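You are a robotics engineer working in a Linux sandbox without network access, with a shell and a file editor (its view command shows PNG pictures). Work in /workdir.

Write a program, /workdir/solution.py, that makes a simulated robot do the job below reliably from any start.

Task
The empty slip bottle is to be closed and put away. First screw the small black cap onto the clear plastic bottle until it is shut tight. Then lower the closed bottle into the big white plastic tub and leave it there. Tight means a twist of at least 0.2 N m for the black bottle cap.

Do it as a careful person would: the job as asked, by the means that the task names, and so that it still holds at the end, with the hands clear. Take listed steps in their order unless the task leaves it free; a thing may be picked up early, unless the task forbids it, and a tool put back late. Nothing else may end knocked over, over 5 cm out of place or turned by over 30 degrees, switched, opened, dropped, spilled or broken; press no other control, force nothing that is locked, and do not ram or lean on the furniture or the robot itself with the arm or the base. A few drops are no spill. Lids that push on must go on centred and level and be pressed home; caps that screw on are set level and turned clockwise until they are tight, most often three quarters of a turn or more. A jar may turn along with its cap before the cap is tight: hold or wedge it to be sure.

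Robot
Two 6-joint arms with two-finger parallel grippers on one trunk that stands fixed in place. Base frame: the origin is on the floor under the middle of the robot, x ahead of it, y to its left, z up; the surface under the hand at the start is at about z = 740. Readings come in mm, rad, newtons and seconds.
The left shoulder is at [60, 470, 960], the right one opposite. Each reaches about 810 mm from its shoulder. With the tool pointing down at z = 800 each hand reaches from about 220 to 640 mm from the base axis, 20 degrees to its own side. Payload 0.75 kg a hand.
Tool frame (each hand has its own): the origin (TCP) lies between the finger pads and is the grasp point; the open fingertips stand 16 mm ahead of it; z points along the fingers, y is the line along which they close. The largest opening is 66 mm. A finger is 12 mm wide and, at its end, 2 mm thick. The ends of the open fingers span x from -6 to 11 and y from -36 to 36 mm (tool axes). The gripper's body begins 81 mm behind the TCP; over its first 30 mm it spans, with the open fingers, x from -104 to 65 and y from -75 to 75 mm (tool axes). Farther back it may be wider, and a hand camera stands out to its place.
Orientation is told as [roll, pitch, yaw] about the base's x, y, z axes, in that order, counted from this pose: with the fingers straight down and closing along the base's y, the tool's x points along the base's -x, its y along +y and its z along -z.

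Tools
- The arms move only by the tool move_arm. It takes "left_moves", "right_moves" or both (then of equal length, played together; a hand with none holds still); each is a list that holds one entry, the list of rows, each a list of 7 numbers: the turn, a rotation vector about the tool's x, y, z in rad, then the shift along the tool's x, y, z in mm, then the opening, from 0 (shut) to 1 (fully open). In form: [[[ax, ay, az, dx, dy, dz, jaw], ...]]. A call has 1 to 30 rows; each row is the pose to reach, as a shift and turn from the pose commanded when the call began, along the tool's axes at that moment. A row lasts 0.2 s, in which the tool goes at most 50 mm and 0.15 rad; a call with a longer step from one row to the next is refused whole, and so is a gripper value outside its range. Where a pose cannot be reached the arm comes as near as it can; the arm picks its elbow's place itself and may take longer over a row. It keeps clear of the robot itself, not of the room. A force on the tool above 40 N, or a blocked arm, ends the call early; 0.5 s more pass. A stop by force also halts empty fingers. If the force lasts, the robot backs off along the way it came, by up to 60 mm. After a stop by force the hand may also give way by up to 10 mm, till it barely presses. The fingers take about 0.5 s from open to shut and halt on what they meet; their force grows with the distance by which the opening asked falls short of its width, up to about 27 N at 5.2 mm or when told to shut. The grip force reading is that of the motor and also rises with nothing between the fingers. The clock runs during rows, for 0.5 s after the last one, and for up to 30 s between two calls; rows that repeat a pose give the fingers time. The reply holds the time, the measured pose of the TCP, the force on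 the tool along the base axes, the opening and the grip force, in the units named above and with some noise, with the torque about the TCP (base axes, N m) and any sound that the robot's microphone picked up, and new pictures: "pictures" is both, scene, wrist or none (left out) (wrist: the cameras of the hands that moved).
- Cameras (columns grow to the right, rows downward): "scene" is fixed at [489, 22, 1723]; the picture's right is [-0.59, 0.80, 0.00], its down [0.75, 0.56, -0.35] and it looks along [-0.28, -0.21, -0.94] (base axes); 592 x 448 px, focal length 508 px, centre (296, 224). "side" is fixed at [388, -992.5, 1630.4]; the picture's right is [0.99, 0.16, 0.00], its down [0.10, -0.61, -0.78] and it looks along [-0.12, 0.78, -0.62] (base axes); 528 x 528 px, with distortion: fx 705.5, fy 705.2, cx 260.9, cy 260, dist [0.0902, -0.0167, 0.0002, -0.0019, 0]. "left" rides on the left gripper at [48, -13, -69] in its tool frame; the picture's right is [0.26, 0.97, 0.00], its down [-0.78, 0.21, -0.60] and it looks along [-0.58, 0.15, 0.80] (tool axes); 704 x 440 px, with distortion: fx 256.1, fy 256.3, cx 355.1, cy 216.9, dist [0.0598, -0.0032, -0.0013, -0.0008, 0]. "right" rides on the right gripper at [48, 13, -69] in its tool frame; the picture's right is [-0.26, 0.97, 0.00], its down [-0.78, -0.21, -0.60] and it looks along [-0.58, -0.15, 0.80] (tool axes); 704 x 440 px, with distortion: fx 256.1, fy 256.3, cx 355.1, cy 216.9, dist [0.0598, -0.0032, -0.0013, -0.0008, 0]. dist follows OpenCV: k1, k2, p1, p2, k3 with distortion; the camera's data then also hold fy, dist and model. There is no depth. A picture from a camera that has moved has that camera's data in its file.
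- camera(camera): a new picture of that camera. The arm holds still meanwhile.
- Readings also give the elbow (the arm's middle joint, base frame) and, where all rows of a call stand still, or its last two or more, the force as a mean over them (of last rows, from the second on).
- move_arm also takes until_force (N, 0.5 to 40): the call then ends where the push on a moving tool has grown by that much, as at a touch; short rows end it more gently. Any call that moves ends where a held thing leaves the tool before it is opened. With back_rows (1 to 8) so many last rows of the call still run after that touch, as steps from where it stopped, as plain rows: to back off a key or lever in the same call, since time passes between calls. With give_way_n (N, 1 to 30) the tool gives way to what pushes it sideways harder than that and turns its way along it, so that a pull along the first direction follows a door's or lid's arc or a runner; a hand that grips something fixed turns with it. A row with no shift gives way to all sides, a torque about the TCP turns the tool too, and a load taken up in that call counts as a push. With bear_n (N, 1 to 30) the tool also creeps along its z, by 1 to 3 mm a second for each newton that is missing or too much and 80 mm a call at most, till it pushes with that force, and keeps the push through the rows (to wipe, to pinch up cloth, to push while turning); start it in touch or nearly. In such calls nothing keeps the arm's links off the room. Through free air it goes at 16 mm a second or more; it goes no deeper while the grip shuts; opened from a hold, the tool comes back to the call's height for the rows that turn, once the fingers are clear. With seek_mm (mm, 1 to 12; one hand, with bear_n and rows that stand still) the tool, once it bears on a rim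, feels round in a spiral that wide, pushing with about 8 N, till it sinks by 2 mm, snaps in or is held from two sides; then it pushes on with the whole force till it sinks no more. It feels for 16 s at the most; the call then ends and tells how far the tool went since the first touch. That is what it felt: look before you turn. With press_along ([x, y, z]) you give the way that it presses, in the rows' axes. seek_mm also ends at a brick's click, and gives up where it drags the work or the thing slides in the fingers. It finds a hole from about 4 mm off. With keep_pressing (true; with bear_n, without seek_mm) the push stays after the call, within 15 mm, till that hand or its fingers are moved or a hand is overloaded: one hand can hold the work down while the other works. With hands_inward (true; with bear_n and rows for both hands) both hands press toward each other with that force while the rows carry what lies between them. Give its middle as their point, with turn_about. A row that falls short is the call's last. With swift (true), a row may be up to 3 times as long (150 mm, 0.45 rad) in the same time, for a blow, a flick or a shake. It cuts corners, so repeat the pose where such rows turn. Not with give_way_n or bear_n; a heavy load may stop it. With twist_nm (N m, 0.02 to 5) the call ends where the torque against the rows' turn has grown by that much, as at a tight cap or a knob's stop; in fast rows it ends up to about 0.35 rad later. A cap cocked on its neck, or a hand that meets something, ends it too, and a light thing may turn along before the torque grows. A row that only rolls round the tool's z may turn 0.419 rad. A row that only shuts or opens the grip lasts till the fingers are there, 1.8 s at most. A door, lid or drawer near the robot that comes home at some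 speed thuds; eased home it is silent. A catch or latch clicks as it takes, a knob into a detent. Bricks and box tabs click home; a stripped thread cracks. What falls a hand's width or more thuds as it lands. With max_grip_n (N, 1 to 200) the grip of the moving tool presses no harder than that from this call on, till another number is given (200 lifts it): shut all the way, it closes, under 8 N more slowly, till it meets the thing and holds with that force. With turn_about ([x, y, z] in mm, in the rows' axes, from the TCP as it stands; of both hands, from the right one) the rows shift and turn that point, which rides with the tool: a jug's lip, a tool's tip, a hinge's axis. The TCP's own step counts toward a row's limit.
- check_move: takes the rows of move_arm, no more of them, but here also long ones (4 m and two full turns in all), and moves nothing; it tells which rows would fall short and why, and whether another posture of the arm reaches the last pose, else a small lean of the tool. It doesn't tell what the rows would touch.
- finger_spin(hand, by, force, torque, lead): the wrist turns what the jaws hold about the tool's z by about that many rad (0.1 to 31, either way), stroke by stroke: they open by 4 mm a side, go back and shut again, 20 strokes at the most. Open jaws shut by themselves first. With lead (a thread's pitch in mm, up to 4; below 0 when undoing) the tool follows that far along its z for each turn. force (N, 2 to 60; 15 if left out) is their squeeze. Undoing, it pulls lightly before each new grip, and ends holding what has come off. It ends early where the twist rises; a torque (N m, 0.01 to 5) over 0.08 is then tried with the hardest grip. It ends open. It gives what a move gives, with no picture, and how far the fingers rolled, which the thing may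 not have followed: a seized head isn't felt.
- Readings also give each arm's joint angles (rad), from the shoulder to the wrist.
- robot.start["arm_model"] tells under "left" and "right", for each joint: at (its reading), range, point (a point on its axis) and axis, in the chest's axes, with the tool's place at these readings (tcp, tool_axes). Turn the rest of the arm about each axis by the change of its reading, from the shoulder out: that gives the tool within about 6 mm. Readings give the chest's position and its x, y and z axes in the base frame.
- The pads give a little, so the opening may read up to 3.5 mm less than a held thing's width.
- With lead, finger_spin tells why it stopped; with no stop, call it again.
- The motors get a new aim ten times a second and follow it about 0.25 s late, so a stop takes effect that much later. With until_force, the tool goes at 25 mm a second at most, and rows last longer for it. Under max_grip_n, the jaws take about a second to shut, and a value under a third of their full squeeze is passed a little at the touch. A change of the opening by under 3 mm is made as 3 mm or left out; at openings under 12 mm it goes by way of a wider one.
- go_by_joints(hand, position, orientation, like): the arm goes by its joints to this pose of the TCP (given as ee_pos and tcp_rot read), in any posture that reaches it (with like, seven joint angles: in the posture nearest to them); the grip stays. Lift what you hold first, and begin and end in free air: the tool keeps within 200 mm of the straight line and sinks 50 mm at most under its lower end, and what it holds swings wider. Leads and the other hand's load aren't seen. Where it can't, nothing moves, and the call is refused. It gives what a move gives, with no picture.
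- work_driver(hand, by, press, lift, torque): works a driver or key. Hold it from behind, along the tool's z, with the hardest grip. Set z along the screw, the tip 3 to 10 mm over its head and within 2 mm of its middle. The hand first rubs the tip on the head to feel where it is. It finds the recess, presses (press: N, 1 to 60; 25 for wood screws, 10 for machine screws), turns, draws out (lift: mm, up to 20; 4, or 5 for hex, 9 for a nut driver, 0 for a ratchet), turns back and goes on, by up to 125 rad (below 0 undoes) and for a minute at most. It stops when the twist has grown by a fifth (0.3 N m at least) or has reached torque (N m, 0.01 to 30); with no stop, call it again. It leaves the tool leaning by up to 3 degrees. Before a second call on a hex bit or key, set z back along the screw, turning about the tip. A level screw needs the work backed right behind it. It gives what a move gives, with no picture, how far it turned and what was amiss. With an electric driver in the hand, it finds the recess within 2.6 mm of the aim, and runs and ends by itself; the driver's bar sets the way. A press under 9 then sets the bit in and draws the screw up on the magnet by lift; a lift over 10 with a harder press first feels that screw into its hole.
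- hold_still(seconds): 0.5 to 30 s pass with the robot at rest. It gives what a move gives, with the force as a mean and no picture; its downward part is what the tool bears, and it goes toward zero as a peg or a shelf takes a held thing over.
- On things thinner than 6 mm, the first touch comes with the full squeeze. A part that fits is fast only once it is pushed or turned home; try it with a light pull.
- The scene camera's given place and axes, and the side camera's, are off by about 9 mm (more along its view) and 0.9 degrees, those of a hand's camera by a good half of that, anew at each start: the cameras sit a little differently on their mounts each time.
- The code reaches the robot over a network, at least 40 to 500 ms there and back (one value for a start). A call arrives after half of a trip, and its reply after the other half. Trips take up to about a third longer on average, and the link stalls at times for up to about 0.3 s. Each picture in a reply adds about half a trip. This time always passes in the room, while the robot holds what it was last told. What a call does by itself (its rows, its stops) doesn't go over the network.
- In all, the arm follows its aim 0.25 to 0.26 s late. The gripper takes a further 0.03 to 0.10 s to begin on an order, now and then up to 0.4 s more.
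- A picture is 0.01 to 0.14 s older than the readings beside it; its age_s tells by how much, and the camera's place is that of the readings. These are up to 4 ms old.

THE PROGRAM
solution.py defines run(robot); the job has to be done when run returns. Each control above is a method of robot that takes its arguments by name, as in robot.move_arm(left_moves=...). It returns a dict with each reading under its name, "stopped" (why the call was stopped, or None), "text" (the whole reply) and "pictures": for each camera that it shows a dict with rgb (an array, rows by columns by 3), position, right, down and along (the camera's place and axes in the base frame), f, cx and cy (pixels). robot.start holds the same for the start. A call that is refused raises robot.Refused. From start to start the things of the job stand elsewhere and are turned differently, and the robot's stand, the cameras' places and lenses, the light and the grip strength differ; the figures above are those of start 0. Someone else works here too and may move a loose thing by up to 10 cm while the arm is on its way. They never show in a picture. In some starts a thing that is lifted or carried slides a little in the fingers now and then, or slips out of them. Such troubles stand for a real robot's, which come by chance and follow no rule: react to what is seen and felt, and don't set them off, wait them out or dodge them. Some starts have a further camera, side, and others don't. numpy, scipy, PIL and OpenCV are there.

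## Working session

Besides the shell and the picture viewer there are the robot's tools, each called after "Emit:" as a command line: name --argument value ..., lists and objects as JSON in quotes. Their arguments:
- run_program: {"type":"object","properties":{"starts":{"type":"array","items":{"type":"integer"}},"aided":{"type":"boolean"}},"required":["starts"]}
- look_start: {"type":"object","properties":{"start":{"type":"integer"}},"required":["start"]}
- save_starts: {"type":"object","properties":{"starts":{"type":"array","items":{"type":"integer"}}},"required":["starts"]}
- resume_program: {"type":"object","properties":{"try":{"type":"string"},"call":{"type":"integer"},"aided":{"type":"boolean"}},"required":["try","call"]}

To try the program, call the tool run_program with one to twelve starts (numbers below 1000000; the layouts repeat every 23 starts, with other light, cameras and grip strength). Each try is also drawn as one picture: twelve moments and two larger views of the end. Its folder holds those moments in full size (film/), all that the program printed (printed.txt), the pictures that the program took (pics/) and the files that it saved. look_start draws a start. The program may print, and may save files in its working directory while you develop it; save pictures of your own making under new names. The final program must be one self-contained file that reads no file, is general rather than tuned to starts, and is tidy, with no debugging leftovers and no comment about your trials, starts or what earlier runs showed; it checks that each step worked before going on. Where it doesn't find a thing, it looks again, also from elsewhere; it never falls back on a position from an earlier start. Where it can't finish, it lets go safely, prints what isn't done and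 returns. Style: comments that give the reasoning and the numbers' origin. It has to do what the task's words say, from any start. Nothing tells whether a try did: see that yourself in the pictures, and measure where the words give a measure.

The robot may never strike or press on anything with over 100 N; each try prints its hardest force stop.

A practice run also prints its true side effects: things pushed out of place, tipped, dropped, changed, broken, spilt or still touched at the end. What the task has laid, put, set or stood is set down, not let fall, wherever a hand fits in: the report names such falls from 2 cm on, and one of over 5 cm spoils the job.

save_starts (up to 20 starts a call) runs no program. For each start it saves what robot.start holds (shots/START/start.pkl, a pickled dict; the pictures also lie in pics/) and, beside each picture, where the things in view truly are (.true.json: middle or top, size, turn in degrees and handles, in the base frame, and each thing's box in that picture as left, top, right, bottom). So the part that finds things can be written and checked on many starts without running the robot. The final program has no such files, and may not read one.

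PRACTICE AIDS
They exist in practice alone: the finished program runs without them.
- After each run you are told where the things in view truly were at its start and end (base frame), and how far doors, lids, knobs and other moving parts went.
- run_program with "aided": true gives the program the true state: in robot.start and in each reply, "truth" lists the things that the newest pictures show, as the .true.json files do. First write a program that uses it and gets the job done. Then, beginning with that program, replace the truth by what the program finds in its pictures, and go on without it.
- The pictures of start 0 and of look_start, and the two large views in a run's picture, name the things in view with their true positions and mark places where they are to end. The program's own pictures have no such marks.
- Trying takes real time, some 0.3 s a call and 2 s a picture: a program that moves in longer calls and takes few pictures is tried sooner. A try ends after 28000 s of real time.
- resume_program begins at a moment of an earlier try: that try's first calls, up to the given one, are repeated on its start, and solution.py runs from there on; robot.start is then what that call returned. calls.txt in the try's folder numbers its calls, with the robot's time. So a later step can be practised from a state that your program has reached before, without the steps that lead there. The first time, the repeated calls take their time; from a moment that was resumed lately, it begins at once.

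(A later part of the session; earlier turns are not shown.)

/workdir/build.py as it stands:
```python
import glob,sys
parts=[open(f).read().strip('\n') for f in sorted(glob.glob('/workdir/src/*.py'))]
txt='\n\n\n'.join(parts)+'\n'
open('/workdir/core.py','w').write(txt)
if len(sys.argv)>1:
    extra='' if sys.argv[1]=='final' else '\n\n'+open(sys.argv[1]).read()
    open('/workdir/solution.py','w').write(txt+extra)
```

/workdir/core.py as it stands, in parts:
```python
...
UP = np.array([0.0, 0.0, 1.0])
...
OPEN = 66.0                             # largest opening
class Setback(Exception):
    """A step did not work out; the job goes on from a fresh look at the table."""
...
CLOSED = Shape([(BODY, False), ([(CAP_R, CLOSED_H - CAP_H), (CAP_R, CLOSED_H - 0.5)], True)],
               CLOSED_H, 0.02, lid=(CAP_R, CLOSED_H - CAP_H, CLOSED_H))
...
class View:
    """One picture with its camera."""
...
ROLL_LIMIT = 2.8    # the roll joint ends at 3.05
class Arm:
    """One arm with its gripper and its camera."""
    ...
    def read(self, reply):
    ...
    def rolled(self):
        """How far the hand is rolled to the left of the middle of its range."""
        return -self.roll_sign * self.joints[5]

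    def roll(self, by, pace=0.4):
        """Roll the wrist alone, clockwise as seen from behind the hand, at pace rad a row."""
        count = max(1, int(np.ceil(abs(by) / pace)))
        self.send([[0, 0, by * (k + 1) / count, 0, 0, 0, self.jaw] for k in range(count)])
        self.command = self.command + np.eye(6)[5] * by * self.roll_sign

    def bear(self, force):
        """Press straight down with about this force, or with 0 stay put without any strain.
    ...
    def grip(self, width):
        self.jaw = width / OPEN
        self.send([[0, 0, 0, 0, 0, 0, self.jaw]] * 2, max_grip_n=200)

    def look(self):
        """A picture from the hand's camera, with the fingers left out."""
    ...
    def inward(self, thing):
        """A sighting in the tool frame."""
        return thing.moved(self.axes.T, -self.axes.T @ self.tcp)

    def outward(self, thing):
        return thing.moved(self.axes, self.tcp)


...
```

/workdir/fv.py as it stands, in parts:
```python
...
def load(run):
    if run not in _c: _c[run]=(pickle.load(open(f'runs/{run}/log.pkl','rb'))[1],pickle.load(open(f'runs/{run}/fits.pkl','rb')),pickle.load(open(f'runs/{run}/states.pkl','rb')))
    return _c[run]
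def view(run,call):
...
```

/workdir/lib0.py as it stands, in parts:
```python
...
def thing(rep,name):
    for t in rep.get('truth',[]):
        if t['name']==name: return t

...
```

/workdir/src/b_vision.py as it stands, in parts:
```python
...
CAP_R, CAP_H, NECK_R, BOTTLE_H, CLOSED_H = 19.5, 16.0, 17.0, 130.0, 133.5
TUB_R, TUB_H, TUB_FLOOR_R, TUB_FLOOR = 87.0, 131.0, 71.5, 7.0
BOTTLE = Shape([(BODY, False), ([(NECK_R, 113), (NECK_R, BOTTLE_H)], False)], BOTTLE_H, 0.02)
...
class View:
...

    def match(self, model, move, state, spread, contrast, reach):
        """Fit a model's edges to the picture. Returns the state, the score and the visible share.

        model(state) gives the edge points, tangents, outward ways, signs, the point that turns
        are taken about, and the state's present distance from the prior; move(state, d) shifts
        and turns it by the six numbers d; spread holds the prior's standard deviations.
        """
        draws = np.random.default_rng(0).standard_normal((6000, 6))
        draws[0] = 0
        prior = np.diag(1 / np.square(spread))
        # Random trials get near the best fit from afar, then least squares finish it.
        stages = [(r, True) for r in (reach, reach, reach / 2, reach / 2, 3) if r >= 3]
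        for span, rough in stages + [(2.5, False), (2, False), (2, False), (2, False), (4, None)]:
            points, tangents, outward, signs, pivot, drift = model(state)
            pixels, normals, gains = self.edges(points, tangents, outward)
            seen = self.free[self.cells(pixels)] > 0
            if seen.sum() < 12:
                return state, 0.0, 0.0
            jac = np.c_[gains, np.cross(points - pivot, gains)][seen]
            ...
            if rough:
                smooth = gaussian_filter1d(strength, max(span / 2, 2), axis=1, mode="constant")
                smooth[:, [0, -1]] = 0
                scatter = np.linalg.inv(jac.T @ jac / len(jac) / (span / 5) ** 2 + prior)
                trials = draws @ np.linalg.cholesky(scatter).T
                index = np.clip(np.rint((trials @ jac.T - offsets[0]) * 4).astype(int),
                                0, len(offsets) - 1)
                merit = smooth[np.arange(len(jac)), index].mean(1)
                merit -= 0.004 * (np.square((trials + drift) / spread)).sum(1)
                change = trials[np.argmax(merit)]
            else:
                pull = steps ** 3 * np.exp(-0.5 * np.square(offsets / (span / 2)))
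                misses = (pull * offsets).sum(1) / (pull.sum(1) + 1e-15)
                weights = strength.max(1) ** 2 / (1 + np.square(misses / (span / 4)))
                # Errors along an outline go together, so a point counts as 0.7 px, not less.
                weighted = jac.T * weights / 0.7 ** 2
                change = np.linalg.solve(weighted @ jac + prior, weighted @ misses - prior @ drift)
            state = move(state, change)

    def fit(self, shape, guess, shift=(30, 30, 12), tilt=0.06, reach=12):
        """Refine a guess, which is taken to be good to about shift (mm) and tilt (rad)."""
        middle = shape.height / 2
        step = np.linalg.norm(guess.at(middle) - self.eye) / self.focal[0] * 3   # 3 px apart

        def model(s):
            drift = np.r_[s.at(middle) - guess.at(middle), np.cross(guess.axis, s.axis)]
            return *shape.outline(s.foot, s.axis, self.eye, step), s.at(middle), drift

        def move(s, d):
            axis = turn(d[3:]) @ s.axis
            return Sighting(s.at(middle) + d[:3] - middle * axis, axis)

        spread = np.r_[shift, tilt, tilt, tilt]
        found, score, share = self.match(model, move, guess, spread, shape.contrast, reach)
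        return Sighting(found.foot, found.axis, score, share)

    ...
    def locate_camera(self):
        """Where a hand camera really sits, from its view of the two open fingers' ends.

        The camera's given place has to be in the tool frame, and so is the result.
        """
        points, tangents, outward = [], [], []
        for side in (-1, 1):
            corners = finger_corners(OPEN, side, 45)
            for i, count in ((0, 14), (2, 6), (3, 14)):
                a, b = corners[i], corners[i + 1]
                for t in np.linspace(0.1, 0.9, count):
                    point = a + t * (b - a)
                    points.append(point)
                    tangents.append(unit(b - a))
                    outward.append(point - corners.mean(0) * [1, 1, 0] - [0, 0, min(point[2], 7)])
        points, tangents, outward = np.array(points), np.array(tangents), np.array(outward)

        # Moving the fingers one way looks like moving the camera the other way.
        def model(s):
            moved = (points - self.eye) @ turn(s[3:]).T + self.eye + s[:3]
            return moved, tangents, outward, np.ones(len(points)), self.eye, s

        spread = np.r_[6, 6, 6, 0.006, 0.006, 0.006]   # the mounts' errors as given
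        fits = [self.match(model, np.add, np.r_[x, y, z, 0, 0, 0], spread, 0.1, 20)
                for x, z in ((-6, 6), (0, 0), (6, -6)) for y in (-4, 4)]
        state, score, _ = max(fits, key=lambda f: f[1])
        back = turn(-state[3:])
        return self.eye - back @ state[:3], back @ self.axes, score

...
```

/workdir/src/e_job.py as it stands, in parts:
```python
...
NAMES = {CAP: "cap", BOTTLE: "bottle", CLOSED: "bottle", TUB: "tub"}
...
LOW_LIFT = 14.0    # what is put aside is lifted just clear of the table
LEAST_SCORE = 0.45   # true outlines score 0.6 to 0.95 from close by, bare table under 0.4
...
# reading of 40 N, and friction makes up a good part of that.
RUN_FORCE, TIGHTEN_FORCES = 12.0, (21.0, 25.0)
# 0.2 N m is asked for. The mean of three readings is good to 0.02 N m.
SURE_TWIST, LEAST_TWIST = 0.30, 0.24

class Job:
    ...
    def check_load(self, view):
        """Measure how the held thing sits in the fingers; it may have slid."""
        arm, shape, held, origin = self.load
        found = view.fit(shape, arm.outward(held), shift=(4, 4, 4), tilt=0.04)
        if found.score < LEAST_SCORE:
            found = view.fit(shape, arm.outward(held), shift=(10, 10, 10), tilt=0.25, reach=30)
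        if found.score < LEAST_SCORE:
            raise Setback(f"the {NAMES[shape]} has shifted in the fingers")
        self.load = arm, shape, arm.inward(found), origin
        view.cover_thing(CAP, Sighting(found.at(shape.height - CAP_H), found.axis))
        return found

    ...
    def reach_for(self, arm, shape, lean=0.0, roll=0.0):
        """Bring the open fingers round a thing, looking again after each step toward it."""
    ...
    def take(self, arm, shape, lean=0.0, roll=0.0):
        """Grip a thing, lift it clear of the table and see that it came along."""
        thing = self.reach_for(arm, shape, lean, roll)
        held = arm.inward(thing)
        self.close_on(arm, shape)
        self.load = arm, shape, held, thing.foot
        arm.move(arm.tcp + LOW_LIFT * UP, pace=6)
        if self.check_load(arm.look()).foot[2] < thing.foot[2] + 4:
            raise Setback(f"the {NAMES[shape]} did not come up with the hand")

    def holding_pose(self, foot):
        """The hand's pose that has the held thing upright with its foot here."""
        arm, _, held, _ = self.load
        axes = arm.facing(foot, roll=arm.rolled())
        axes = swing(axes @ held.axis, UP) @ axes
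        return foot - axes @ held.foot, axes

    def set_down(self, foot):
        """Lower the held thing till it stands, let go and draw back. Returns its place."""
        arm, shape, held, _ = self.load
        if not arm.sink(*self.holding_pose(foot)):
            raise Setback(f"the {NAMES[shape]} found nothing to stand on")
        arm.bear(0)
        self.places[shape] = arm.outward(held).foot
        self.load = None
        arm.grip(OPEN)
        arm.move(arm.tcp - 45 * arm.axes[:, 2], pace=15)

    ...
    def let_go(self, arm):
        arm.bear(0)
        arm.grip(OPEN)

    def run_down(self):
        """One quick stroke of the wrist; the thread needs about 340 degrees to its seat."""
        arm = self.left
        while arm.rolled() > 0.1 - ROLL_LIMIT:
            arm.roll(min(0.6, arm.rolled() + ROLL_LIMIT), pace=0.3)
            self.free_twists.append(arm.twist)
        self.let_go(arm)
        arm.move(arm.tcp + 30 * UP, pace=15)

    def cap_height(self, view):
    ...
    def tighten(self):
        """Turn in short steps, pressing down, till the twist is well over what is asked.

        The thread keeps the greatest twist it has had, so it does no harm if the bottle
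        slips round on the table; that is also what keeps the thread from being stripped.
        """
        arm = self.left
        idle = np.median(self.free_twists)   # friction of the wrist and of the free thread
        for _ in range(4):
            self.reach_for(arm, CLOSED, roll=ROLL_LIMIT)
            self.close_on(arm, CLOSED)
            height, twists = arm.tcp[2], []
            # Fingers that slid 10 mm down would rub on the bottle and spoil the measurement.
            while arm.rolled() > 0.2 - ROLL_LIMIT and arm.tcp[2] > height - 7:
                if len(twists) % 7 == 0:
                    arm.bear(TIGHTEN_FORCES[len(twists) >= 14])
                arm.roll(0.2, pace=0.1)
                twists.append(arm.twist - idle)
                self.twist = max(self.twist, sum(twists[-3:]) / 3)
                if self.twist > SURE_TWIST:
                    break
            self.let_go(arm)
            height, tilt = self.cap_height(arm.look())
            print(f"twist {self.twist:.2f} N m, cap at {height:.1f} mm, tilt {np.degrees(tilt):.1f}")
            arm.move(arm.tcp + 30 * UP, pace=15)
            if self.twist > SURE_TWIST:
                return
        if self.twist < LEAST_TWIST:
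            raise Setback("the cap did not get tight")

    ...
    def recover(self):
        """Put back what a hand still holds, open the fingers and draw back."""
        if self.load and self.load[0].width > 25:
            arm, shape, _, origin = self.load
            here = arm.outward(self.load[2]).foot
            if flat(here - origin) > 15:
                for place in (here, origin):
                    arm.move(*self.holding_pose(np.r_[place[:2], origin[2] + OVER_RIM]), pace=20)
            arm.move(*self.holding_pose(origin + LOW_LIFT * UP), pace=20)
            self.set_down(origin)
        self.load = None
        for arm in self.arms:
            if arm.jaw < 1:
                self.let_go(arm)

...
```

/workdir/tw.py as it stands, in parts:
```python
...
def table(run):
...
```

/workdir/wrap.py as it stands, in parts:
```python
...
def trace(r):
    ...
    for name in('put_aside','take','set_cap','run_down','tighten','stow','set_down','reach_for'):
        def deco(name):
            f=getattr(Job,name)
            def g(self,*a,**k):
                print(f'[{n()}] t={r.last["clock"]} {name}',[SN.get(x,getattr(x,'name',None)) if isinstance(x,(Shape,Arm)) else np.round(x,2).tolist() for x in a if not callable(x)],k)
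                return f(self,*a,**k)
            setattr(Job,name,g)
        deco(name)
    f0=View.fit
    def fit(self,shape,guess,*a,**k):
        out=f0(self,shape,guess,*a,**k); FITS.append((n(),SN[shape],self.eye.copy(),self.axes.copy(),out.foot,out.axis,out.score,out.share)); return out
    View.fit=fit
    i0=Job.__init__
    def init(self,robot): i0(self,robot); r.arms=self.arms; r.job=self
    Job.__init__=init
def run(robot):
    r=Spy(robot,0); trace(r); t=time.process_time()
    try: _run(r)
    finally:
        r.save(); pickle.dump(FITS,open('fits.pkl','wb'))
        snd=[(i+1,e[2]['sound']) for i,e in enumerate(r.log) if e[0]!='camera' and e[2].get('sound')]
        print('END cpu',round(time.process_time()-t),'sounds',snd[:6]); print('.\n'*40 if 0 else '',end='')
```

View /workdir/v/t.png

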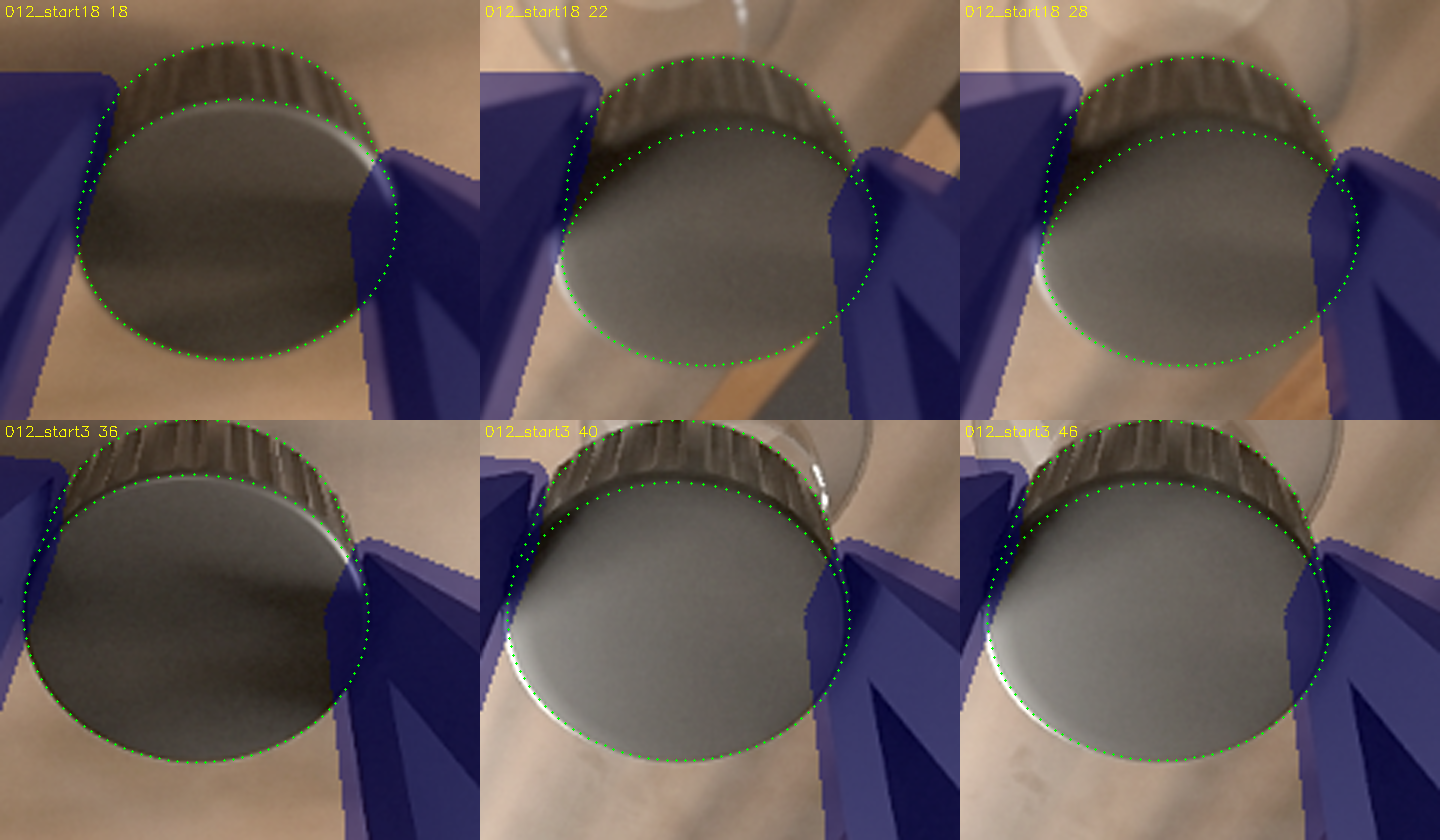

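```bash
cd /workdir && python3 - <<'EOF'
p='src/b_vision.py'; s=open(p).read()
s=s.replace('''    def match(self, model, move, state, spread, contrast, reach):''','''    def match(self, model, move, state, prior, contrast, reach):''')
s=s.replace('''        and turns it by the six numbers d; spread holds the prior's standard deviations.''','''        and turns it by the six numbers d; prior is the inverse of the guess's covariance.''')
s=s.replace('''        prior = np.diag(1 / np.square(spread))
''','')
s=s.replace('''                merit -= 0.004 * (np.square((trials + drift) / spread)).sum(1)
''','''                merit -= 0.004 * ((trials + drift) @ prior * (trials + drift)).sum(1)
''')
s=s.replace('''    def fit(self, shape, guess, shift=(30, 30, 12), tilt=0.06, reach=12):
        """Refine a guess, which is taken to be good to about shift (mm) and tilt (rad)."""
''','''    def fit(self, shape, guess, shift=(30, 30, 12), tilt=0.06, reach=12, axes=np.eye(3)):
        """Refine a guess that is good to about shift along and tilt about these axes."""
''')
s=s.replace('''        spread = np.r_[shift, tilt, tilt, tilt]
        found, score, share = self.match(model, move, guess, spread, shape.contrast, reach)
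''','''        root = np.kron(np.eye(2), axes) / np.r_[shift, np.ones(3) * tilt]
        found, score, share = self.match(model, move, guess, root @ root.T, shape.contrast, reach)
''')
s=s.replace('''        spread = np.r_[6, 6, 6, 0.006, 0.006, 0.006]   # the mounts' errors as given
        fits = [self.match(model, np.add, np.r_[x, y, z, 0, 0, 0], spread, 0.1, 20)''','''        prior = np.diag(np.r_[6, 6, 6, 0.006, 0.006, 0.006] ** -2)   # the mounts' errors as given
        fits = [self.match(model, np.add, np.r_[x, y, z, 0, 0, 0], prior, 0.1, 20)''')
s=s.replace("87.0, 131.0, 71.5, 7.0","87.0, 131.0, 71.5, 5.0")
open(p,'w').write(s)

p='src/e_job.py'; s=open(p).read()
s=s.replace('''RUN_FORCE, TIGHTEN_FORCES = 12.0, (21.0, 25.0)
# 0.2 N m is asked for. The mean of three readings is good to 0.02 N m.
SURE_TWIST, LEAST_TWIST = 0.30, 0.24''','''RUN_FORCE, TIGHTEN_FORCES = 12.0, (28.0, 31.0)
# 0.2 N m is asked for. The mean of four readings is good to 0.02 N m.
SURE_TWIST, LEAST_TWIST = 0.28, 0.24''')
s=s.replace('''        found = view.fit(shape, arm.outward(held), shift=(4, 4, 4), tilt=0.04)
        if found.score < LEAST_SCORE:
            found = view.fit(shape, arm.outward(held), shift=(10, 10, 10), tilt=0.25, reach=30)
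''','''        # Between flat pads it can only slide along them and turn about the line between them.
        found = view.fit(shape, arm.outward(held), (4, 2, 4), (0.008, 0.04, 0.008), 12, arm.axes)
        if found.score < LEAST_SCORE:
            found = view.fit(shape, arm.outward(held), (10, 2, 10), (0.01, 0.25, 0.01), 30, arm.axes)
''')
s=s.replace('''        arm.move(arm.tcp + LOW_LIFT * UP, pace=6)
        if self.check_load(arm.look()).foot[2] < thing.foot[2] + 4:
            raise Setback(f"the {NAMES[shape]} did not come up with the hand")
''','''        lifted = arm.tcp + LOW_LIFT * UP
        for _ in range(3):   # the grip may have left the arm under strain
            arm.move(lifted, pace=6)
            if arm.tcp[2] > lifted[2] - 5:
                break
        if self.check_load(arm.look()).foot[2] < thing.foot[2] + 3:
            raise Setback(f"the {NAMES[shape]} did not come up with the hand")
''')
s=s.replace('''                if len(twists) % 7 == 0:
                    arm.bear(TIGHTEN_FORCES[len(twists) >= 14])
                arm.roll(0.2, pace=0.1)
                twists.append(arm.twist - idle)
                self.twist = max(self.twist, sum(twists[-3:]) / 3)
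''','''                if len(twists) % 6 == 0:
                    arm.bear(TIGHTEN_FORCES[len(twists) >= 12])
                arm.roll(0.2, pace=0.1)
                twists.append(arm.twist - idle)
                self.twist = max(self.twist, sum(twists[-4:]) / 4)
''')
open(p,'w').write(s)
EOF
python3 build.py wrap.py; python3 - <<'EOF'
import pickle,numpy as np
np.set_printoptions(linewidth=200,suppress=True,precision=1)
st,log=pickle.load(open('/workdir/runs/012_start3/log.pkl','rb')); base,S=pickle.load(open('/workdir/runs/012_start3/states.pkl','rb'))
for i in range(246,256):
    n,kw,rep=log[i]; print(i+1,np.array(kw['right_moves'][0])[-1],rep['right_ee_pos'],rep['right_ft_force'],(S[i+1]['right']['leads']*1e3).round().tolist(),((S[i+1]['right']['command']-np.array(rep['right_joint angles'])[[0,1,3,4,5,6]])*1e3).round())
EOF
```

```text
247 [-0.  -0.  -0.   1.3 -9.3 40.8  1. ] [344.5, 26.6, 903.8] [2.5, 3.4, 6.1] [[-2.0, -19.0, 3.0, -6.0, -11.0, -4.0], [1.0, -1.0, 11.0, 8.0, -1.0, -3.0]] [ -7.  -1.  13.  11. -11.  -9.]
248 [0. 0. 0. 0. 0. 0. 1.] [344.5, 26.5, 903.4] [1.6, 3.5, 5.1] [[-2.0, -19.0, 3.0, -6.0, -11.0, -4.0], [1.0, -1.0, 11.0, 8.0, -1.0, -3.0]] [ -7.  -1.  13.  11. -11.  -9.]
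249 [-0.   0.   0.   0.6 -3.5 28.2  1. ] [349.3, 27.6, 875.0] [-3.5, -6.1, 3.8] [[-2.0, -19.0, 3.0, -6.0, -11.0, -4.0], [1.0, -1.0, 11.0, 8.0, -1.0, -3.0]] [-5.  1.  8.  9. -8. -4.]
250 [0. 0. 0. 0. 0. 0. 1.] [349.3, 27.6, 874.8] [-3.5, -6.0, 3.9] [[-2.0, -19.0, 3.0, -6.0, -11.0, -4.0], [1.0, -1.0, 11.0, 8.0, -1.0, -3.0]] [-5.  1.  8.  9. -6. -4.]
251 [0. 0. 0. 0. 0. 0. 0.] [349.2, 28.1, 874.6] [-10.4, -17.8, 0.3] [[-2.0, -19.0, 3.0, -6.0, -11.0, -4.0], [1.0, -1.0, 11.0, 8.0, -1.0, -3.0]] [-5. -1. 10.  5. -6. -2.]
252 [ -0.   -0.   -0.   -5.8   1.3 -26.1   0. ] [348.0, 25.8, 877.3] [-2.7, -3.2, -7.1] [[-2.0, -26.0, -2.0, -6.0, -11.0, -4.0], [1.0, -1.0, 11.0, 8.0, 3.0, -3.0]] [ -3. -32. -11.   5.   7.  -2.]
253 [0. 0. 0. 0. 0. 0. 0.] [348.2, 25.9, 877.8] [-1.9, -2.1, -7.1] [[-2.0, -26.0, -2.0, -6.0, -11.0, -4.0], [1.0, -1.0, 11.0, 8.0, 3.0, -3.0]] [ -3. -32.  -9.   5.   7.  -2.]
254 [-0.  -0.  -0.  -1.6  0.5 -6.   0. ] [348.8, 27.0, 883.2] [-2.6, -4.8, -7.6] [[-2.0, -33.0, 0.0, -6.0, -11.0, -5.0], [1.0, -1.0, 11.0, 7.0, 0.0, -3.0]] [ -3. -39.   3.   7.  -4.  -8.]
255 [-0.   0.  -0.   9.2 -2.4 37.9  0. ] [351.4, 29.2, 874.2] [5.3, 7.7, 12.8] [[-2.0, -33.0, 0.0, -6.0, -11.0, -5.0], [1.0, -1.0, 11.0, 7.0, 0.0, -3.0]] [ -2.   3.  20.   5. -14.  -7.]
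256 [  0.   -0.   -0.   -6.6   0.  -15.7   0. ] [351.4, 29.5, 874.8] [3.4, 5.7, 1.1] [[-2.0, -33.0, 0.0, -6.0, -11.0, -5.0], [1.0, -1.0, 11.0, 7.0, 0.0, -3.0]] [ -3. -17.   6.   6.  -7.  -5.]
```

```bash
cd /workdir && python3 - <<'EOF'
p='src/e_job.py'; s=open(p).read()
a=s.index("            height, twists = arm.tcp[2], []"); b=s.index("            self.let_go(arm)\n            height, tilt")
s=s[:a]+'''            self.load = arm, CLOSED, arm.inward(bottle), bottle.foot
            height, press, twists = arm.tcp[2], TIGHTEN_FORCES[0] - 4, []
            # Fingers that slid 10 mm down would rub on the bottle and spoil the measurement.
            while (self.twist < SURE_TWIST and arm.rolled() > 0.6 - ROLL_LIMIT
                   and arm.tcp[2] > height - 7):
                arm.bear(press)
                push = 0
                for _ in range(3):
                    arm.roll(0.2, pace=0.1)
                    twists.append(arm.twist - idle)
                    push += arm.force[2] / 3
                self.twist = max(self.twist, sum(twists[-4:]) / 4)
                press += np.clip(TIGHTEN_FORCES[len(twists) >= 12] - push, -4, 4)
'''+s[b:]
s=s.replace("            self.reach_for(arm, CLOSED, roll=ROLL_LIMIT)","            bottle = self.reach_for(arm, CLOSED, roll=ROLL_LIMIT)")
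s=s.replace('''        arm.bear(0)
        arm.grip(OPEN)

    def run_down''','''        arm.bear(0)
        self.load = None
        arm.grip(OPEN)

    def run_down''')
s=s.replace('''        arm.bear(0)
        self.places[shape] = arm.outward(held).foot
        self.load = None
        arm.grip(OPEN)
''','''        self.let_go(arm)
        self.places[shape] = arm.outward(held).foot
''')
s=s.replace('''            arm.move(*self.holding_pose(origin + LOW_LIFT * UP), pace=20)
            self.set_down(origin)''','''            if np.linalg.norm(here - origin) > LOW_LIFT:
                arm.move(*self.holding_pose(origin + LOW_LIFT * UP), pace=20)
            self.set_down(origin)''')
s=s.replace("TIGHTEN_FORCES = 12.0, (28.0, 31.0)","TIGHTEN_FORCES = 12.0, (29.0, 31.0)")
s=s.replace("idle = np.median(self.free_twists) ","idle = np.median(self.free_twists or [0.1]) ")
open(p,'w').write(s)
s=open('wrap.py').read()
s=s.replace("    f0=View.fit","""    l0=Arm.learn
    def learn(self,heading):
        LEARN.append((n(),self.name,heading.copy(),self.command-self.joints,self.leads.copy(),self.joints.copy())); l0(self,heading)
    Arm.learn=learn
    f0=View.fit""").replace("FITS=[]","FITS=[]; LEARN=[]").replace("pickle.dump(FITS,open('fits.pkl','wb'))","pickle.dump(FITS,open('fits.pkl','wb')); pickle.dump(LEARN,open('learn.pkl','wb'))")
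s=s.replace("print('.\\n'*40 if 0 else '',end='')","print(' '*3000)")
open('wrap.py','w').write(s)
EOF
grep -n "END cpu" wrap.py; python3 build.py wrap.py
```

```text
55:        print('END cpu',round(time.process_time()-t),'sounds',snd[:6]); print(' '*3000)
```

Emit:
run_program --starts '[0,1,2,4,5,6,7,8,9,10,12,13]' --aided true

```text
start 0: the program ran to its end; ended at 259 s after 143 calls; force stops 0; side effects: none; picture: runs/014_start0/film.png
truly, at the start (base frame, mm): slip bottle middle [438.0, 55.0, 804.0], turned 14.0 degrees; reclaim tub middle [302.0, -250.0, 805.0], turned -82.0 degrees; black bottle cap middle [360.0, 140.0, 747.0], turned -90.0 degrees; wire scoring tool middle [473.0, 259.0, 746.0], turned -86.0 degrees
truly, at the end (base frame, mm): slip bottle middle [301.0, -251.0, 808.0], turned -166.0 degrees; reclaim tub middle [302.0, -250.0, 805.0], turned -82.0 degrees; black bottle cap middle [301.0, -251.0, 869.0], turned -87.0 degrees; slip brush middle [468.0, 470.0, 746.0], turned -93.0 degrees; wire scoring tool middle [473.0, 259.0, 746.0], turned -86.0 degrees; wooden spoon middle [512.0, 400.0, 747.0], turned -89.0 degrees

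start 1: the program ran to its end; ended at 199 s after 111 calls; force stops 0; side effects: none; picture: runs/014_start1/film.png
truly, at the start (base frame, mm): slip bottle middle [284.0, 92.0, 804.0], turned 25.0 degrees; reclaim tub middle [326.0, -181.0, 805.0], turned -173.0 degrees; black bottle cap middle [360.0, 140.0, 747.0], turned -90.0 degrees; wire scoring tool middle [473.0, 259.0, 746.0], turned -86.0 degrees; wooden spoon middle [512.0, 400.0, 747.0], turned -89.0 degrees
truly, at the end (base frame, mm): slip bottle middle [325.0, -181.0, 808.0], turned -27.0 degrees; reclaim tub middle [326.0, -181.0, 805.0], turned -173.0 degrees; black bottle cap middle [325.0, -181.0, 869.0], turned -20.0 degrees; slip brush middle [468.0, 470.0, 746.0], turned -93.0 degrees; wire scoring tool middle [473.0, 259.0, 746.0], turned -86.0 degrees; wooden spoon middle [512.0, 400.0, 747.0], turned -89.0 degrees

start 2: the program ran to its end; ended at 237 s after 129 calls; force stops 0; side effects: none; picture: runs/014_start2/film.png
truly, at the start (base frame, mm): slip bottle middle [494.0, 180.0, 804.0], turned -21.0 degrees; reclaim tub middle [394.0, -125.0, 805.0], turned 177.0 degrees; black bottle cap middle [360.0, 190.0, 747.0], turned -90.0 degrees; wire scoring tool middle [473.0, 309.0, 746.0], turned -86.0 degrees; wooden spoon middle [512.0, 450.0, 747.0], turned -89.0 degrees; slip brush middle [468.0, 520.0, 746.0], turned -93.0 degrees
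truly, at the end (base frame, mm): slip bottle middle [394.0, -125.0, 808.0], turned -114.0 degrees; reclaim tub middle [394.0, -125.0, 805.0], turned 178.0 degrees; black bottle cap middle [394.0, -125.0, 869.0], turned 7.0 degrees; slip brush middle [468.0, 520.0, 746.0], turned -93.0 degrees; wire scoring tool middle [473.0, 309.0, 746.0], turned -86.0 degrees; wooden spoon middle [512.0, 450.0, 747.0], turned -89.0 degrees

start 4: the program ran to its end; ended at 239 s after 124 calls; force stops 1, the hardest at 40 N; side effects: none; picture: runs/014_start4/film.png
truly, at the start (base frame, mm): slip bottle middle [384.0, 29.0, 804.0], turned -80.0 degrees; reclaim tub middle [405.0, -182.0, 805.0], turned 145.0 degrees; black bottle cap middle [360.0, 140.0, 747.0], turned -90.0 degrees; wire scoring tool middle [473.0, 259.0, 746.0], turned -86.0 degrees; wooden spoon middle [512.0, 400.0, 747.0], turned -89.0 degrees
truly, at the end (base frame, mm): slip bottle middle [405.0, -180.0, 808.0], turned 117.0 degrees; reclaim tub middle [405.0, -182.0, 805.0], turned 145.0 degrees; black bottle cap middle [405.0, -180.0, 869.0], turned 160.0 degrees; slip brush middle [468.0, 470.0, 746.0], turned -93.0 degrees; wire scoring tool middle [473.0, 259.0, 746.0], turned -86.0 degrees; wooden spoon middle [512.0, 400.0, 747.0], turned -89.0 degrees

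start 5: the program ran to its end; ended at 261 s after 140 calls; force stops 0; side effects: none; picture: runs/014_start5/film.png
truly, at the start (base frame, mm): slip bottle middle [258.0, -48.0, 804.0], turned 23.0 degrees; reclaim tub middle [291.0, -311.0, 805.0], turned 14.0 degrees; slip brush middle [418.0, 420.0, 746.0], turned -93.0 degrees; wooden spoon middle [462.0, 350.0, 747.0], turned -89.0 degrees; black engobe brush middle [418.0, 650.0, 746.0], turned -88.0 degrees; clay lid middle [582.0, 405.0, 756.0], turned -90.0 degrees; wire scoring tool middle [423.0, 209.0, 746.0], turned -86.0 degrees; plywood work board middle [612.0, 335.0, 744.0], turned -88.0 degrees; plaster dish middle [662.0, 565.0, 765.0], turned -90.0 degrees; large clay slab middle [578.0, 255.0, 756.0], turned -85.0 degrees; clay knob middle [658.0, 350.0, 762.0], turned -90.0 degrees; clay beaker middle [595.0, 775.0, 842.0], turned -90.0 degrees
truly, at the end (base frame, mm): slip bottle middle [284.0, -311.0, 808.0], turned 175.0 degrees; reclaim tub middle [291.0, -311.0, 805.0], turned 14.0 degrees; black bottle cap middle [284.0, -311.0, 869.0], turned -127.0 degrees; slip brush middle [418.0, 420.0, 746.0], turned -93.0 degrees; wooden spoon middle [462.0, 350.0, 747.0], turned -89.0 degrees; wire scoring tool middle [423.0, 209.0, 746.0], turned -86.0 degrees; black engobe brush middle [418.0, 650.0, 746.0], turned -88.0 degrees

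start 6: the program ran to its end; ended at 296 s after 164 calls; force stops 0; side effects: none; picture: runs/014_start6/film.png
truly, at the start (base frame, mm): slip bottle middle [354.0, -43.0, 804.0], turned 115.0 degrees; reclaim tub middle [531.0, -218.0, 805.0], turned 73.0 degrees; black bottle cap middle [360.0, 140.0, 747.0], turned -90.0 degrees; wire scoring tool middle [473.0, 259.0, 746.0], turned -86.0 degrees
truly, at the end (base frame, mm): slip bottle middle [532.0, -218.0, 809.0], turned -172.0 degrees; reclaim tub middle [531.0, -218.0, 805.0], turned 73.0 degrees; slip brush middle [468.0, 470.0, 746.0], turned -93.0 degrees; black bottle cap middle [532.0, -218.0, 869.0], turned 114.0 degrees; wooden spoon middle [512.0, 400.0, 747.0], turned -89.0 degrees; wire scoring tool middle [473.0, 259.0, 746.0], turned -86.0 degrees

start 7: the program ran to its end; ended at 253 s after 153 calls; force stops 0; side effects: none; picture: runs/014_start7/film.png
truly, at the start (base frame, mm): slip bottle middle [350.0, -14.0, 804.0], turned 127.0 degrees; reclaim tub middle [523.0, -326.0, 805.0], turned -73.0 degrees; black bottle cap middle [360.0, 90.0, 747.0], turned -90.0 degrees; wire scoring tool middle [473.0, 209.0, 746.0], turned -86.0 degrees
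truly, at the end (base frame, mm): slip bottle middle [522.0, -327.0, 809.0], turned -171.0 degrees; reclaim tub middle [523.0, -326.0, 805.0], turned -73.0 degrees; black bottle cap middle [522.0, -327.0, 869.0], turned 130.0 degrees; slip brush middle [468.0, 420.0, 746.0], turned -93.0 degrees; wooden spoon middle [512.0, 350.0, 747.0], turned -89.0 degrees; wire scoring tool middle [473.0, 209.0, 746.0], turned -86.0 degrees

start 8: the program ran to its end; ended at 260 s after 132 calls; force stops 1, the hardest at 40 N; side effects: none; picture: runs/014_start8/film.png
truly, at the start (base frame, mm): slip bottle middle [391.0, -11.0, 804.0], turned -179.0 degrees; reclaim tub middle [410.0, -251.0, 805.0], turned -44.0 degrees; black bottle cap middle [410.0, 90.0, 747.0], turned -90.0 degrees; wire scoring tool middle [523.0, 209.0, 746.0], turned -86.0 degrees
truly, at the end (base frame, mm): slip bottle middle [396.0, -257.0, 808.0], turned 134.0 degrees; reclaim tub middle [410.0, -251.0, 805.0], turned -44.0 degrees; black bottle cap middle [396.0, -257.0, 869.0], turned 12.0 degrees; slip brush middle [518.0, 420.0, 746.0], turned -93.0 degrees

start 9: the program ran to its end; ended at 280 s after 145 calls; force stops 1, the hardest at 40 N; side effects: none; picture: runs/014_start9/film.png
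truly, at the start (base frame, mm): slip bottle middle [285.0, 96.0, 804.0], turned -1.0 degrees; reclaim tub middle [414.0, -137.0, 805.0], turned -96.0 degrees; black bottle cap middle [360.0, 140.0, 747.0], turned -90.0 degrees; wire scoring tool middle [473.0, 259.0, 746.0], turned -86.0 degrees; wooden spoon middle [512.0, 400.0, 747.0], turned -89.0 degrees
truly, at the end (base frame, mm): slip bottle middle [414.0, -138.0, 808.0], turned -130.0 degrees; reclaim tub middle [414.0, -137.0, 805.0], turned -96.0 degrees; black bottle cap middle [414.0, -138.0, 869.0], turned -89.0 degrees; slip brush middle [468.0, 470.0, 746.0], turned -93.0 degrees; wire scoring tool middle [473.0, 259.0, 746.0], turned -86.0 degrees; wooden spoon middle [512.0, 400.0, 747.0], turned -89.0 degrees

start 10: the program ran to its end; ended at 312 s after 156 calls; force stops 0; side effects: slip bottle/cap is still touched; picture: runs/014_start10/film.png
truly, at the start (base frame, mm): slip bottle middle [484.0, 96.0, 804.0], turned -75.0 degrees; reclaim tub middle [491.0, -126.0, 805.0], turned -3.0 degrees; black bottle cap middle [360.0, 190.0, 747.0], turned -90.0 degrees; wire scoring tool middle [473.0, 309.0, 746.0], turned -86.0 degrees
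truly, at the end (base frame, mm): slip bottle middle [243.0, -436.0, 1015.0], turned 162.0 degrees; reclaim tub middle [491.0, -126.0, 805.0], turned -3.0 degrees; black bottle cap middle [266.0, -434.0, 1070.0], turned -97.0 degrees; wire scoring tool middle [473.0, 309.0, 746.0], turned -86.0 degrees; slip brush middle [468.0, 520.0, 746.0], turned -93.0 degrees; wooden spoon middle [512.0, 450.0, 747.0], turned -89.0 degrees

start 12: the program ran to its end; ended at 240 s after 126 calls; force stops 0; side effects: none; picture: runs/014_start12/film.png
truly, at the start (base frame, mm): slip bottle middle [498.0, -19.0, 804.0], turned -26.0 degrees; reclaim tub middle [463.0, -208.0, 805.0], turned -42.0 degrees; black bottle cap middle [410.0, 140.0, 747.0], turned -90.0 degrees; wire scoring tool middle [523.0, 259.0, 746.0], turned -86.0 degrees
truly, at the end (base frame, mm): slip bottle middle [463.0, -209.0, 808.0], turned -100.0 degrees; reclaim tub middle [463.0, -208.0, 805.0], turned -42.0 degrees; black bottle cap middle [463.0, -209.0, 869.0], turned -47.0 degrees; slip brush middle [518.0, 470.0, 746.0], turned -93.0 degrees; wire scoring tool middle [523.0, 259.0, 746.0], turned -86.0 degrees

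start 13: the program ran to its end; ended at 304 s after 172 calls; force stops 0; side effects: none; picture: runs/014_start13/film.png
truly, at the start (base frame, mm): slip bottle middle [400.0, 170.0, 804.0], turned -137.0 degrees; reclaim tub middle [276.0, -25.0, 805.0], turned 28.0 degrees; black bottle cap middle [310.0, 190.0, 747.0], turned -90.0 degrees; wire scoring tool middle [423.0, 309.0, 746.0], turned -86.0 degrees; wooden spoon middle [462.0, 450.0, 747.0], turned -89.0 degrees; large clay slab middle [578.0, 355.0, 756.0], turned -85.0 degrees; slip brush middle [418.0, 520.0, 746.0], turned -93.0 degrees
truly, at the end (base frame, mm): slip bottle middle [276.0, -27.0, 808.0], turned 13.0 degrees; reclaim tub middle [276.0, -25.0, 805.0], turned 28.0 degrees; wire scoring tool middle [423.0, 309.0, 746.0], turned -86.0 degrees; slip brush middle [418.0, 520.0, 746.0], turned -93.0 degrees; wooden spoon middle [462.0, 450.0, 747.0], turned -89.0 degrees
```

```bash
cd /workdir; cat > sm.py <<'EOF'
"""sm.py NNN : summary of runs"""
import sys,glob,re,pickle,numpy as np
import tw
for d in sorted(sum((glob.glob(f'runs/{a}_start*') for a in sys.argv[1:]),[]),key=lambda d:(d[:8],int(d.split('start')[1]))):
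    L=open(d+'/printed.txt').read().split('\n'); out=[]; call=0
    for l in L:
        m=re.match(r'\s*\[(\d+)\]',l)
        if m: call=m.group(1)
        if l.startswith(('Setback','twist','Not done','Done','Trace','The ')) or 'Error' in l: out.append(f'[{call}] '+l[:130])
        if l.startswith('END') and 'sounds []' not in l: out.append(l[:200])
    try:
        T=tw.table(d[5:]); rl=np.degrees(np.unwrap(np.radians(T[:,5]))); ex=f'turn {rl[0]-rl[-1]:.0f} lastT {T[-4:,2].mean():.2f} Fz {T[-4:,3].mean():.0f}'
    except Exception as e: ex=''
    print(d[5:],ex,' | '.join(out))
EOF
python3 sm.py 014
```

```text
014_start0 turn 321 lastT 0.33 Fz 29 [11] Setback: the bottle is not where it was seen before | [110] twist 0.29 N m, cap at 117.3 mm, tilt 2.2
014_start1 turn 322 lastT 0.33 Fz 29 [81] twist 0.29 N m, cap at 118.0 mm, tilt 0.6
014_start2 turn 329 lastT 0.32 Fz 30 [67] twist 0.29 N m, cap at 119.1 mm, tilt 0.9
014_start4 turn 322 lastT 0.30 Fz 25 [72] twist 0.26 N m, cap at 117.3 mm, tilt 1.8 | [86] Setback: the left arm was stopped: stopped in row 5 (left hand): the force on the tool passed its limit at 40 N (the readings are 
014_start5 turn 319 lastT 0.38 Fz 26 [89] twist 0.26 N m, cap at 117.1 mm, tilt 1.6 | [110] twist 0.33 N m, cap at 117.6 mm, tilt 1.9 | [139] Setback: the bottle is not where it was seen before
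014_start6 turn 321 lastT 0.32 Fz 29 [98] twist 0.28 N m, cap at 118.0 mm, tilt 2.7 | [131] twist 0.29 N m, cap at 117.6 mm, tilt 2.8
014_start7 turn 321 lastT 0.36 Fz 28 [97] twist 0.28 N m, cap at 112.9 mm, tilt 11.5 | [122] twist 0.29 N m, cap at 117.4 mm, tilt 2.0
014_start8 turn 321 lastT 0.30 Fz 27 [11] Setback: the bottle is not where it was seen before | [94] Setback: the left arm was stopped: stopped in row 4 (left hand): the force on the tool passed its limit at 40 N (the readings are  | [131] Setback: the bottle is not where it was seen before
014_start9 turn 318 lastT 0.37 Fz 27 [81] Setback: the left arm was stopped: stopped in row 5 (left hand): the force on the tool passed its limit at 40 N (the readings are  | [114] twist 0.30 N m, cap at 118.0 mm, tilt 0.3
014_start10 turn 322 lastT 0.41 Fz 29 [9] Setback: the bottle is not where it was seen before | [92] twist 0.35 N m, cap at 117.2 mm, tilt 2.1 | [106] Setback: the hand did not get round the bottle | [124] Setback: the hand did not get round the bottle | [151] Setback: the tub is not where it was seen before | [151] Setback: the right arm does not reach that far | [151] Setback: the right arm does not reach that far | [151] Setback: the right arm does not reach that far | [151] Setback: the right arm does not reach that far
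014_start12 turn 321 lastT 0.34 Fz 31 [9] Setback: the bottle is not where it was seen before | [97] twist 0.33 N m, cap at 117.5 mm, tilt 2.0
014_start13 turn 317 lastT 0.38 Fz 26 [84] twist 0.20 N m, cap at 120.3 mm, tilt 0.4 | [104] twist 0.20 N m, cap at 120.3 mm, tilt 0.2 | [124] twist 0.20 N m, cap at 117.4 mm, tilt 0.6 | [144] twist 0.29 N m, cap at 117.4 mm, tilt 0.5
```

```bash
cd /workdir && grep -v -E '^  \[[0-9]+\] roll|  cal ' runs/014_start10/printed.txt | sed -e 's/leads.*//' -e 's/rel -\?[0-9]* //' | cut -c1-210 | awk '/stow/{f=1} f' | head -60
```

```text
[94] t=174.0 stow [] {}
[94] t=174.0 take ['right', 'CLO', 0.44, 0] {}
[94] t=174.0 reach_for ['right', 'CLO', 0.44, 0] {}
  [98] r spot CLO [396.9  77.4 740.8] tool [ 35.9   1.1 187.6] tilt [ 0.5 22.3] s0.79/0.97 skew [-0.8  1.1] tcp [378.   42.1 927.5] bot [400.0, 73.0, 804.0] y-148 t0 cap [400.0, 73.0, 865.0] t0
  [100] r spot CLO [397.9  77.2 740.3] tool [ 50.3   0.9 152.7] tilt [-0.4 23.6] s0.77/0.81 skew [-0.9  1.3] tcp [388.6  62.9 900.1] bot [400.0, 73.0, 804.0] y-148 t0 cap [400.0, 73.0, 865.0] t0
  [102] r spot CLO [399.1  77.5 740.2] tool [ 55.6  -4.4 126.1] tilt [-0.1 24.3] s0.69/0.77 skew [-1.3  1.1] tcp [393.5  77.2 877.9] bot [400.0, 73.0, 804.0] y-148 t0 cap [400.0, 73.0, 865.0] t0
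  [104] r spot CLO [398.7  77.5 740.3] tool [ 53.   -4.1 124. ] tilt [-0.  24.1] s0.67/0.80 skew [-1.4  1.3] tcp [393.   76.2 875.1] bot [400.0, 73.0, 804.0] y-148 t0 cap [400.0, 73.0, 865.0] t0
  [106] r spot CLO [398.7  77.5 740.1] tool [ 50.5  -4.1 122.9] tilt [-0.1 23.9] s0.66/0.81 skew [-1.3  1.3] tcp [392.2  75.2 872.9] bot [400.0, 73.0, 804.0] y-148 t0 cap [400.0, 73.0, 865.0] t0
Setback: the hand did not get round the bottle
[113] survey {'CLO': [393.0, 72.0], 'TUB': [485.0, -126.0]} [('bottle', [400.0, 73.0]), ('tub', [491.0, -126.0]), ('cap', [400.0, 73.0])]
[113] t=206.5 stow [] {}
[113] t=206.5 take ['right', 'CLO', 0.44, 0] {}
[113] t=206.5 reach_for ['right', 'CLO', 0.44, 0] {}
  [116] r spot CLO [397.   76.7 739.6] tool [ 60.6   1.2 200. ] tilt [-0.3 25.3] s0.84/0.76 skew [-1.3  1.5] tcp [379.1  47.7 945.8] bot [400.0, 73.0, 804.0] y-148 t0 cap [400.0, 73.0, 865.0] t0
  [118] r spot CLO [397.5  76.9 740.7] tool [ 59.9  -2.2 156.3] tilt [ 0.1 24.9] s0.80/0.75 skew [-1.4  1.8] tcp [388.6  65.9 907.5] bot [400.0, 73.0, 804.0] y-148 t0 cap [400.0, 73.0, 865.0] t0
  [120] r spot CLO [398.8  77.2 740.3] tool [ 58.8  -0.3 126.8] tilt [-0.8 25. ] s0.69/0.76 skew [-1.3  1.1] tcp [395.7  76.3 880.1] bot [400.0, 73.0, 804.0] y-148 t0 cap [400.0, 73.0, 865.0] t0
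  [122] r spot CLO [398.8  77.4 740.1] tool [ 55.7  -2.1 127.3] tilt [-0.2 24. ] s0.70/0.78 skew [-1.3  1.1] tcp [395.   76.3 879. ] bot [400.0, 73.0, 804.0] y-148 t0 cap [400.0, 73.0, 865.0] t0
  [124] r spot CLO [398.9  77.2 740.1] tool [ 57.4  -3.4 127.6] tilt [ 0.1 24.2] s0.69/0.76 skew [-1.4  1.2] tcp [395.2  77.1 880. ] bot [400.0, 73.0, 804.0] y-148 t0 cap [400.0, 73.0, 865.0] t0
Setback: the hand did not get round the bottle
[131] survey {'CLO': [390.0, 75.0], 'TUB': [486.0, -125.0]} [('bottle', [400.0, 73.0]), ('tub', [491.0, -126.0]), ('cap', [400.0, 73.0])]
[131] t=249.8 stow [] {}
[131] t=249.8 take ['right', 'CLO', 0.44, 0] {}
[131] t=249.8 reach_for ['right', 'CLO', 0.44, 0] {}
  [134] r spot CLO [396.6  76.9 741.2] tool [ 45.5  -2.3 189.3] tilt [ 0.5 24.1] s0.79/0.87 skew [-1.   1.5] tcp [376.2  44.4 932.1] bot [400.0, 73.0, 804.0] y-148 t0 cap [400.0, 73.0, 865.0] t0
  [136] r spot CLO [397.4  76.9 740.7] tool [ 51.4   4.1 153.9] tilt [-0.3 24.1] s0.80/0.80 skew [-1.1  1.5] tcp [390.8  59.7 901.9] bot [400.0, 73.0, 804.0] y-148 t0 cap [400.0, 73.0, 865.0] t0
  [138] r spot CLO [398.5  77.4 740.4] tool [ 52.7   0.6 127.2] tilt [-0.3 24. ] s0.69/0.79 skew [-1.3  1.2] tcp [395.6  72.7 878. ] bot [400.0, 73.0, 804.0] y-148 t0 cap [400.0, 73.0, 865.0] t0
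  [139] grip r 0 -> 38.5 32.7N
  [142] load CLO tool [ 53.4   0.9 127.6] tilt [-0.5 24.2] s0.70/0.65 w38.5
  [145] load CLO tool [ 53.6   1.3 128.6] tilt [-0.9 24.4] s0.79/0.66 w38.5
  [145] r spot TUB [ 488.7 -120.1  739.8] tool [121.2  -7.1 274.3] tilt [ 1.8 25. ] s0.62/0.39 skew [0.6 1.8] tcp [ 482.  -128.7 1039.6] bot [486.0, -127.0, 966.0] y-168 t1 cap [486.0, -128.0, 1026.0] t1
  [147] load CLO tool [ 53.8   1.3 128.6] tilt [-1.  24.6] s0.71/0.67 w38.5
  [147] r spot TUB [ 489.7 -119.4  740.4] tool [118.1   4.2 258.4] tilt [-0.4 25.1] s0.58/0.39 skew [0.8 1.4] tcp [ 485.6 -125.5 1024.4] bot [491.0, -127.0, 951.0] y-167 t1 cap [490.0, -126.0, 1011.0] t1
  [149] load CLO tool [ 50.   -0.4 130.2] tilt [-0.2 22.9] s0.74/0.68 w38.5
  [149] r spot TUB [ 486.1 -124.3  740. ] tool [ 88.8   2.4 201.8] tilt [-1.3 23.1] s0.55/0.42 skew [-0.7  2.7] tcp [ 484.3 -122.3  960.4] bot [490.0, -125.0, 887.0] y-168 t2 cap [489.0, -123.0, 947.0] t2
  [151] load CLO tool [ 49.4  -0.4 130.2] tilt [-0.1 22.6] s0.59/0.69 w38.5
  [151] r spot TUB None tcp [ 480.8 -126.5  903.8] bot [485.0, -128.0, 831.0] y-170 t1 cap [485.0, -127.0, 891.0] t1
Setback: the tub is not where it was seen before
Setback: the right arm does not reach that far
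Setback: the right arm does not reach that far
Setback: the right arm does not reach that far
Setback: the right arm does not reach that far
END cpu 85 sounds []
                                                                                                                                                                                                                  
```

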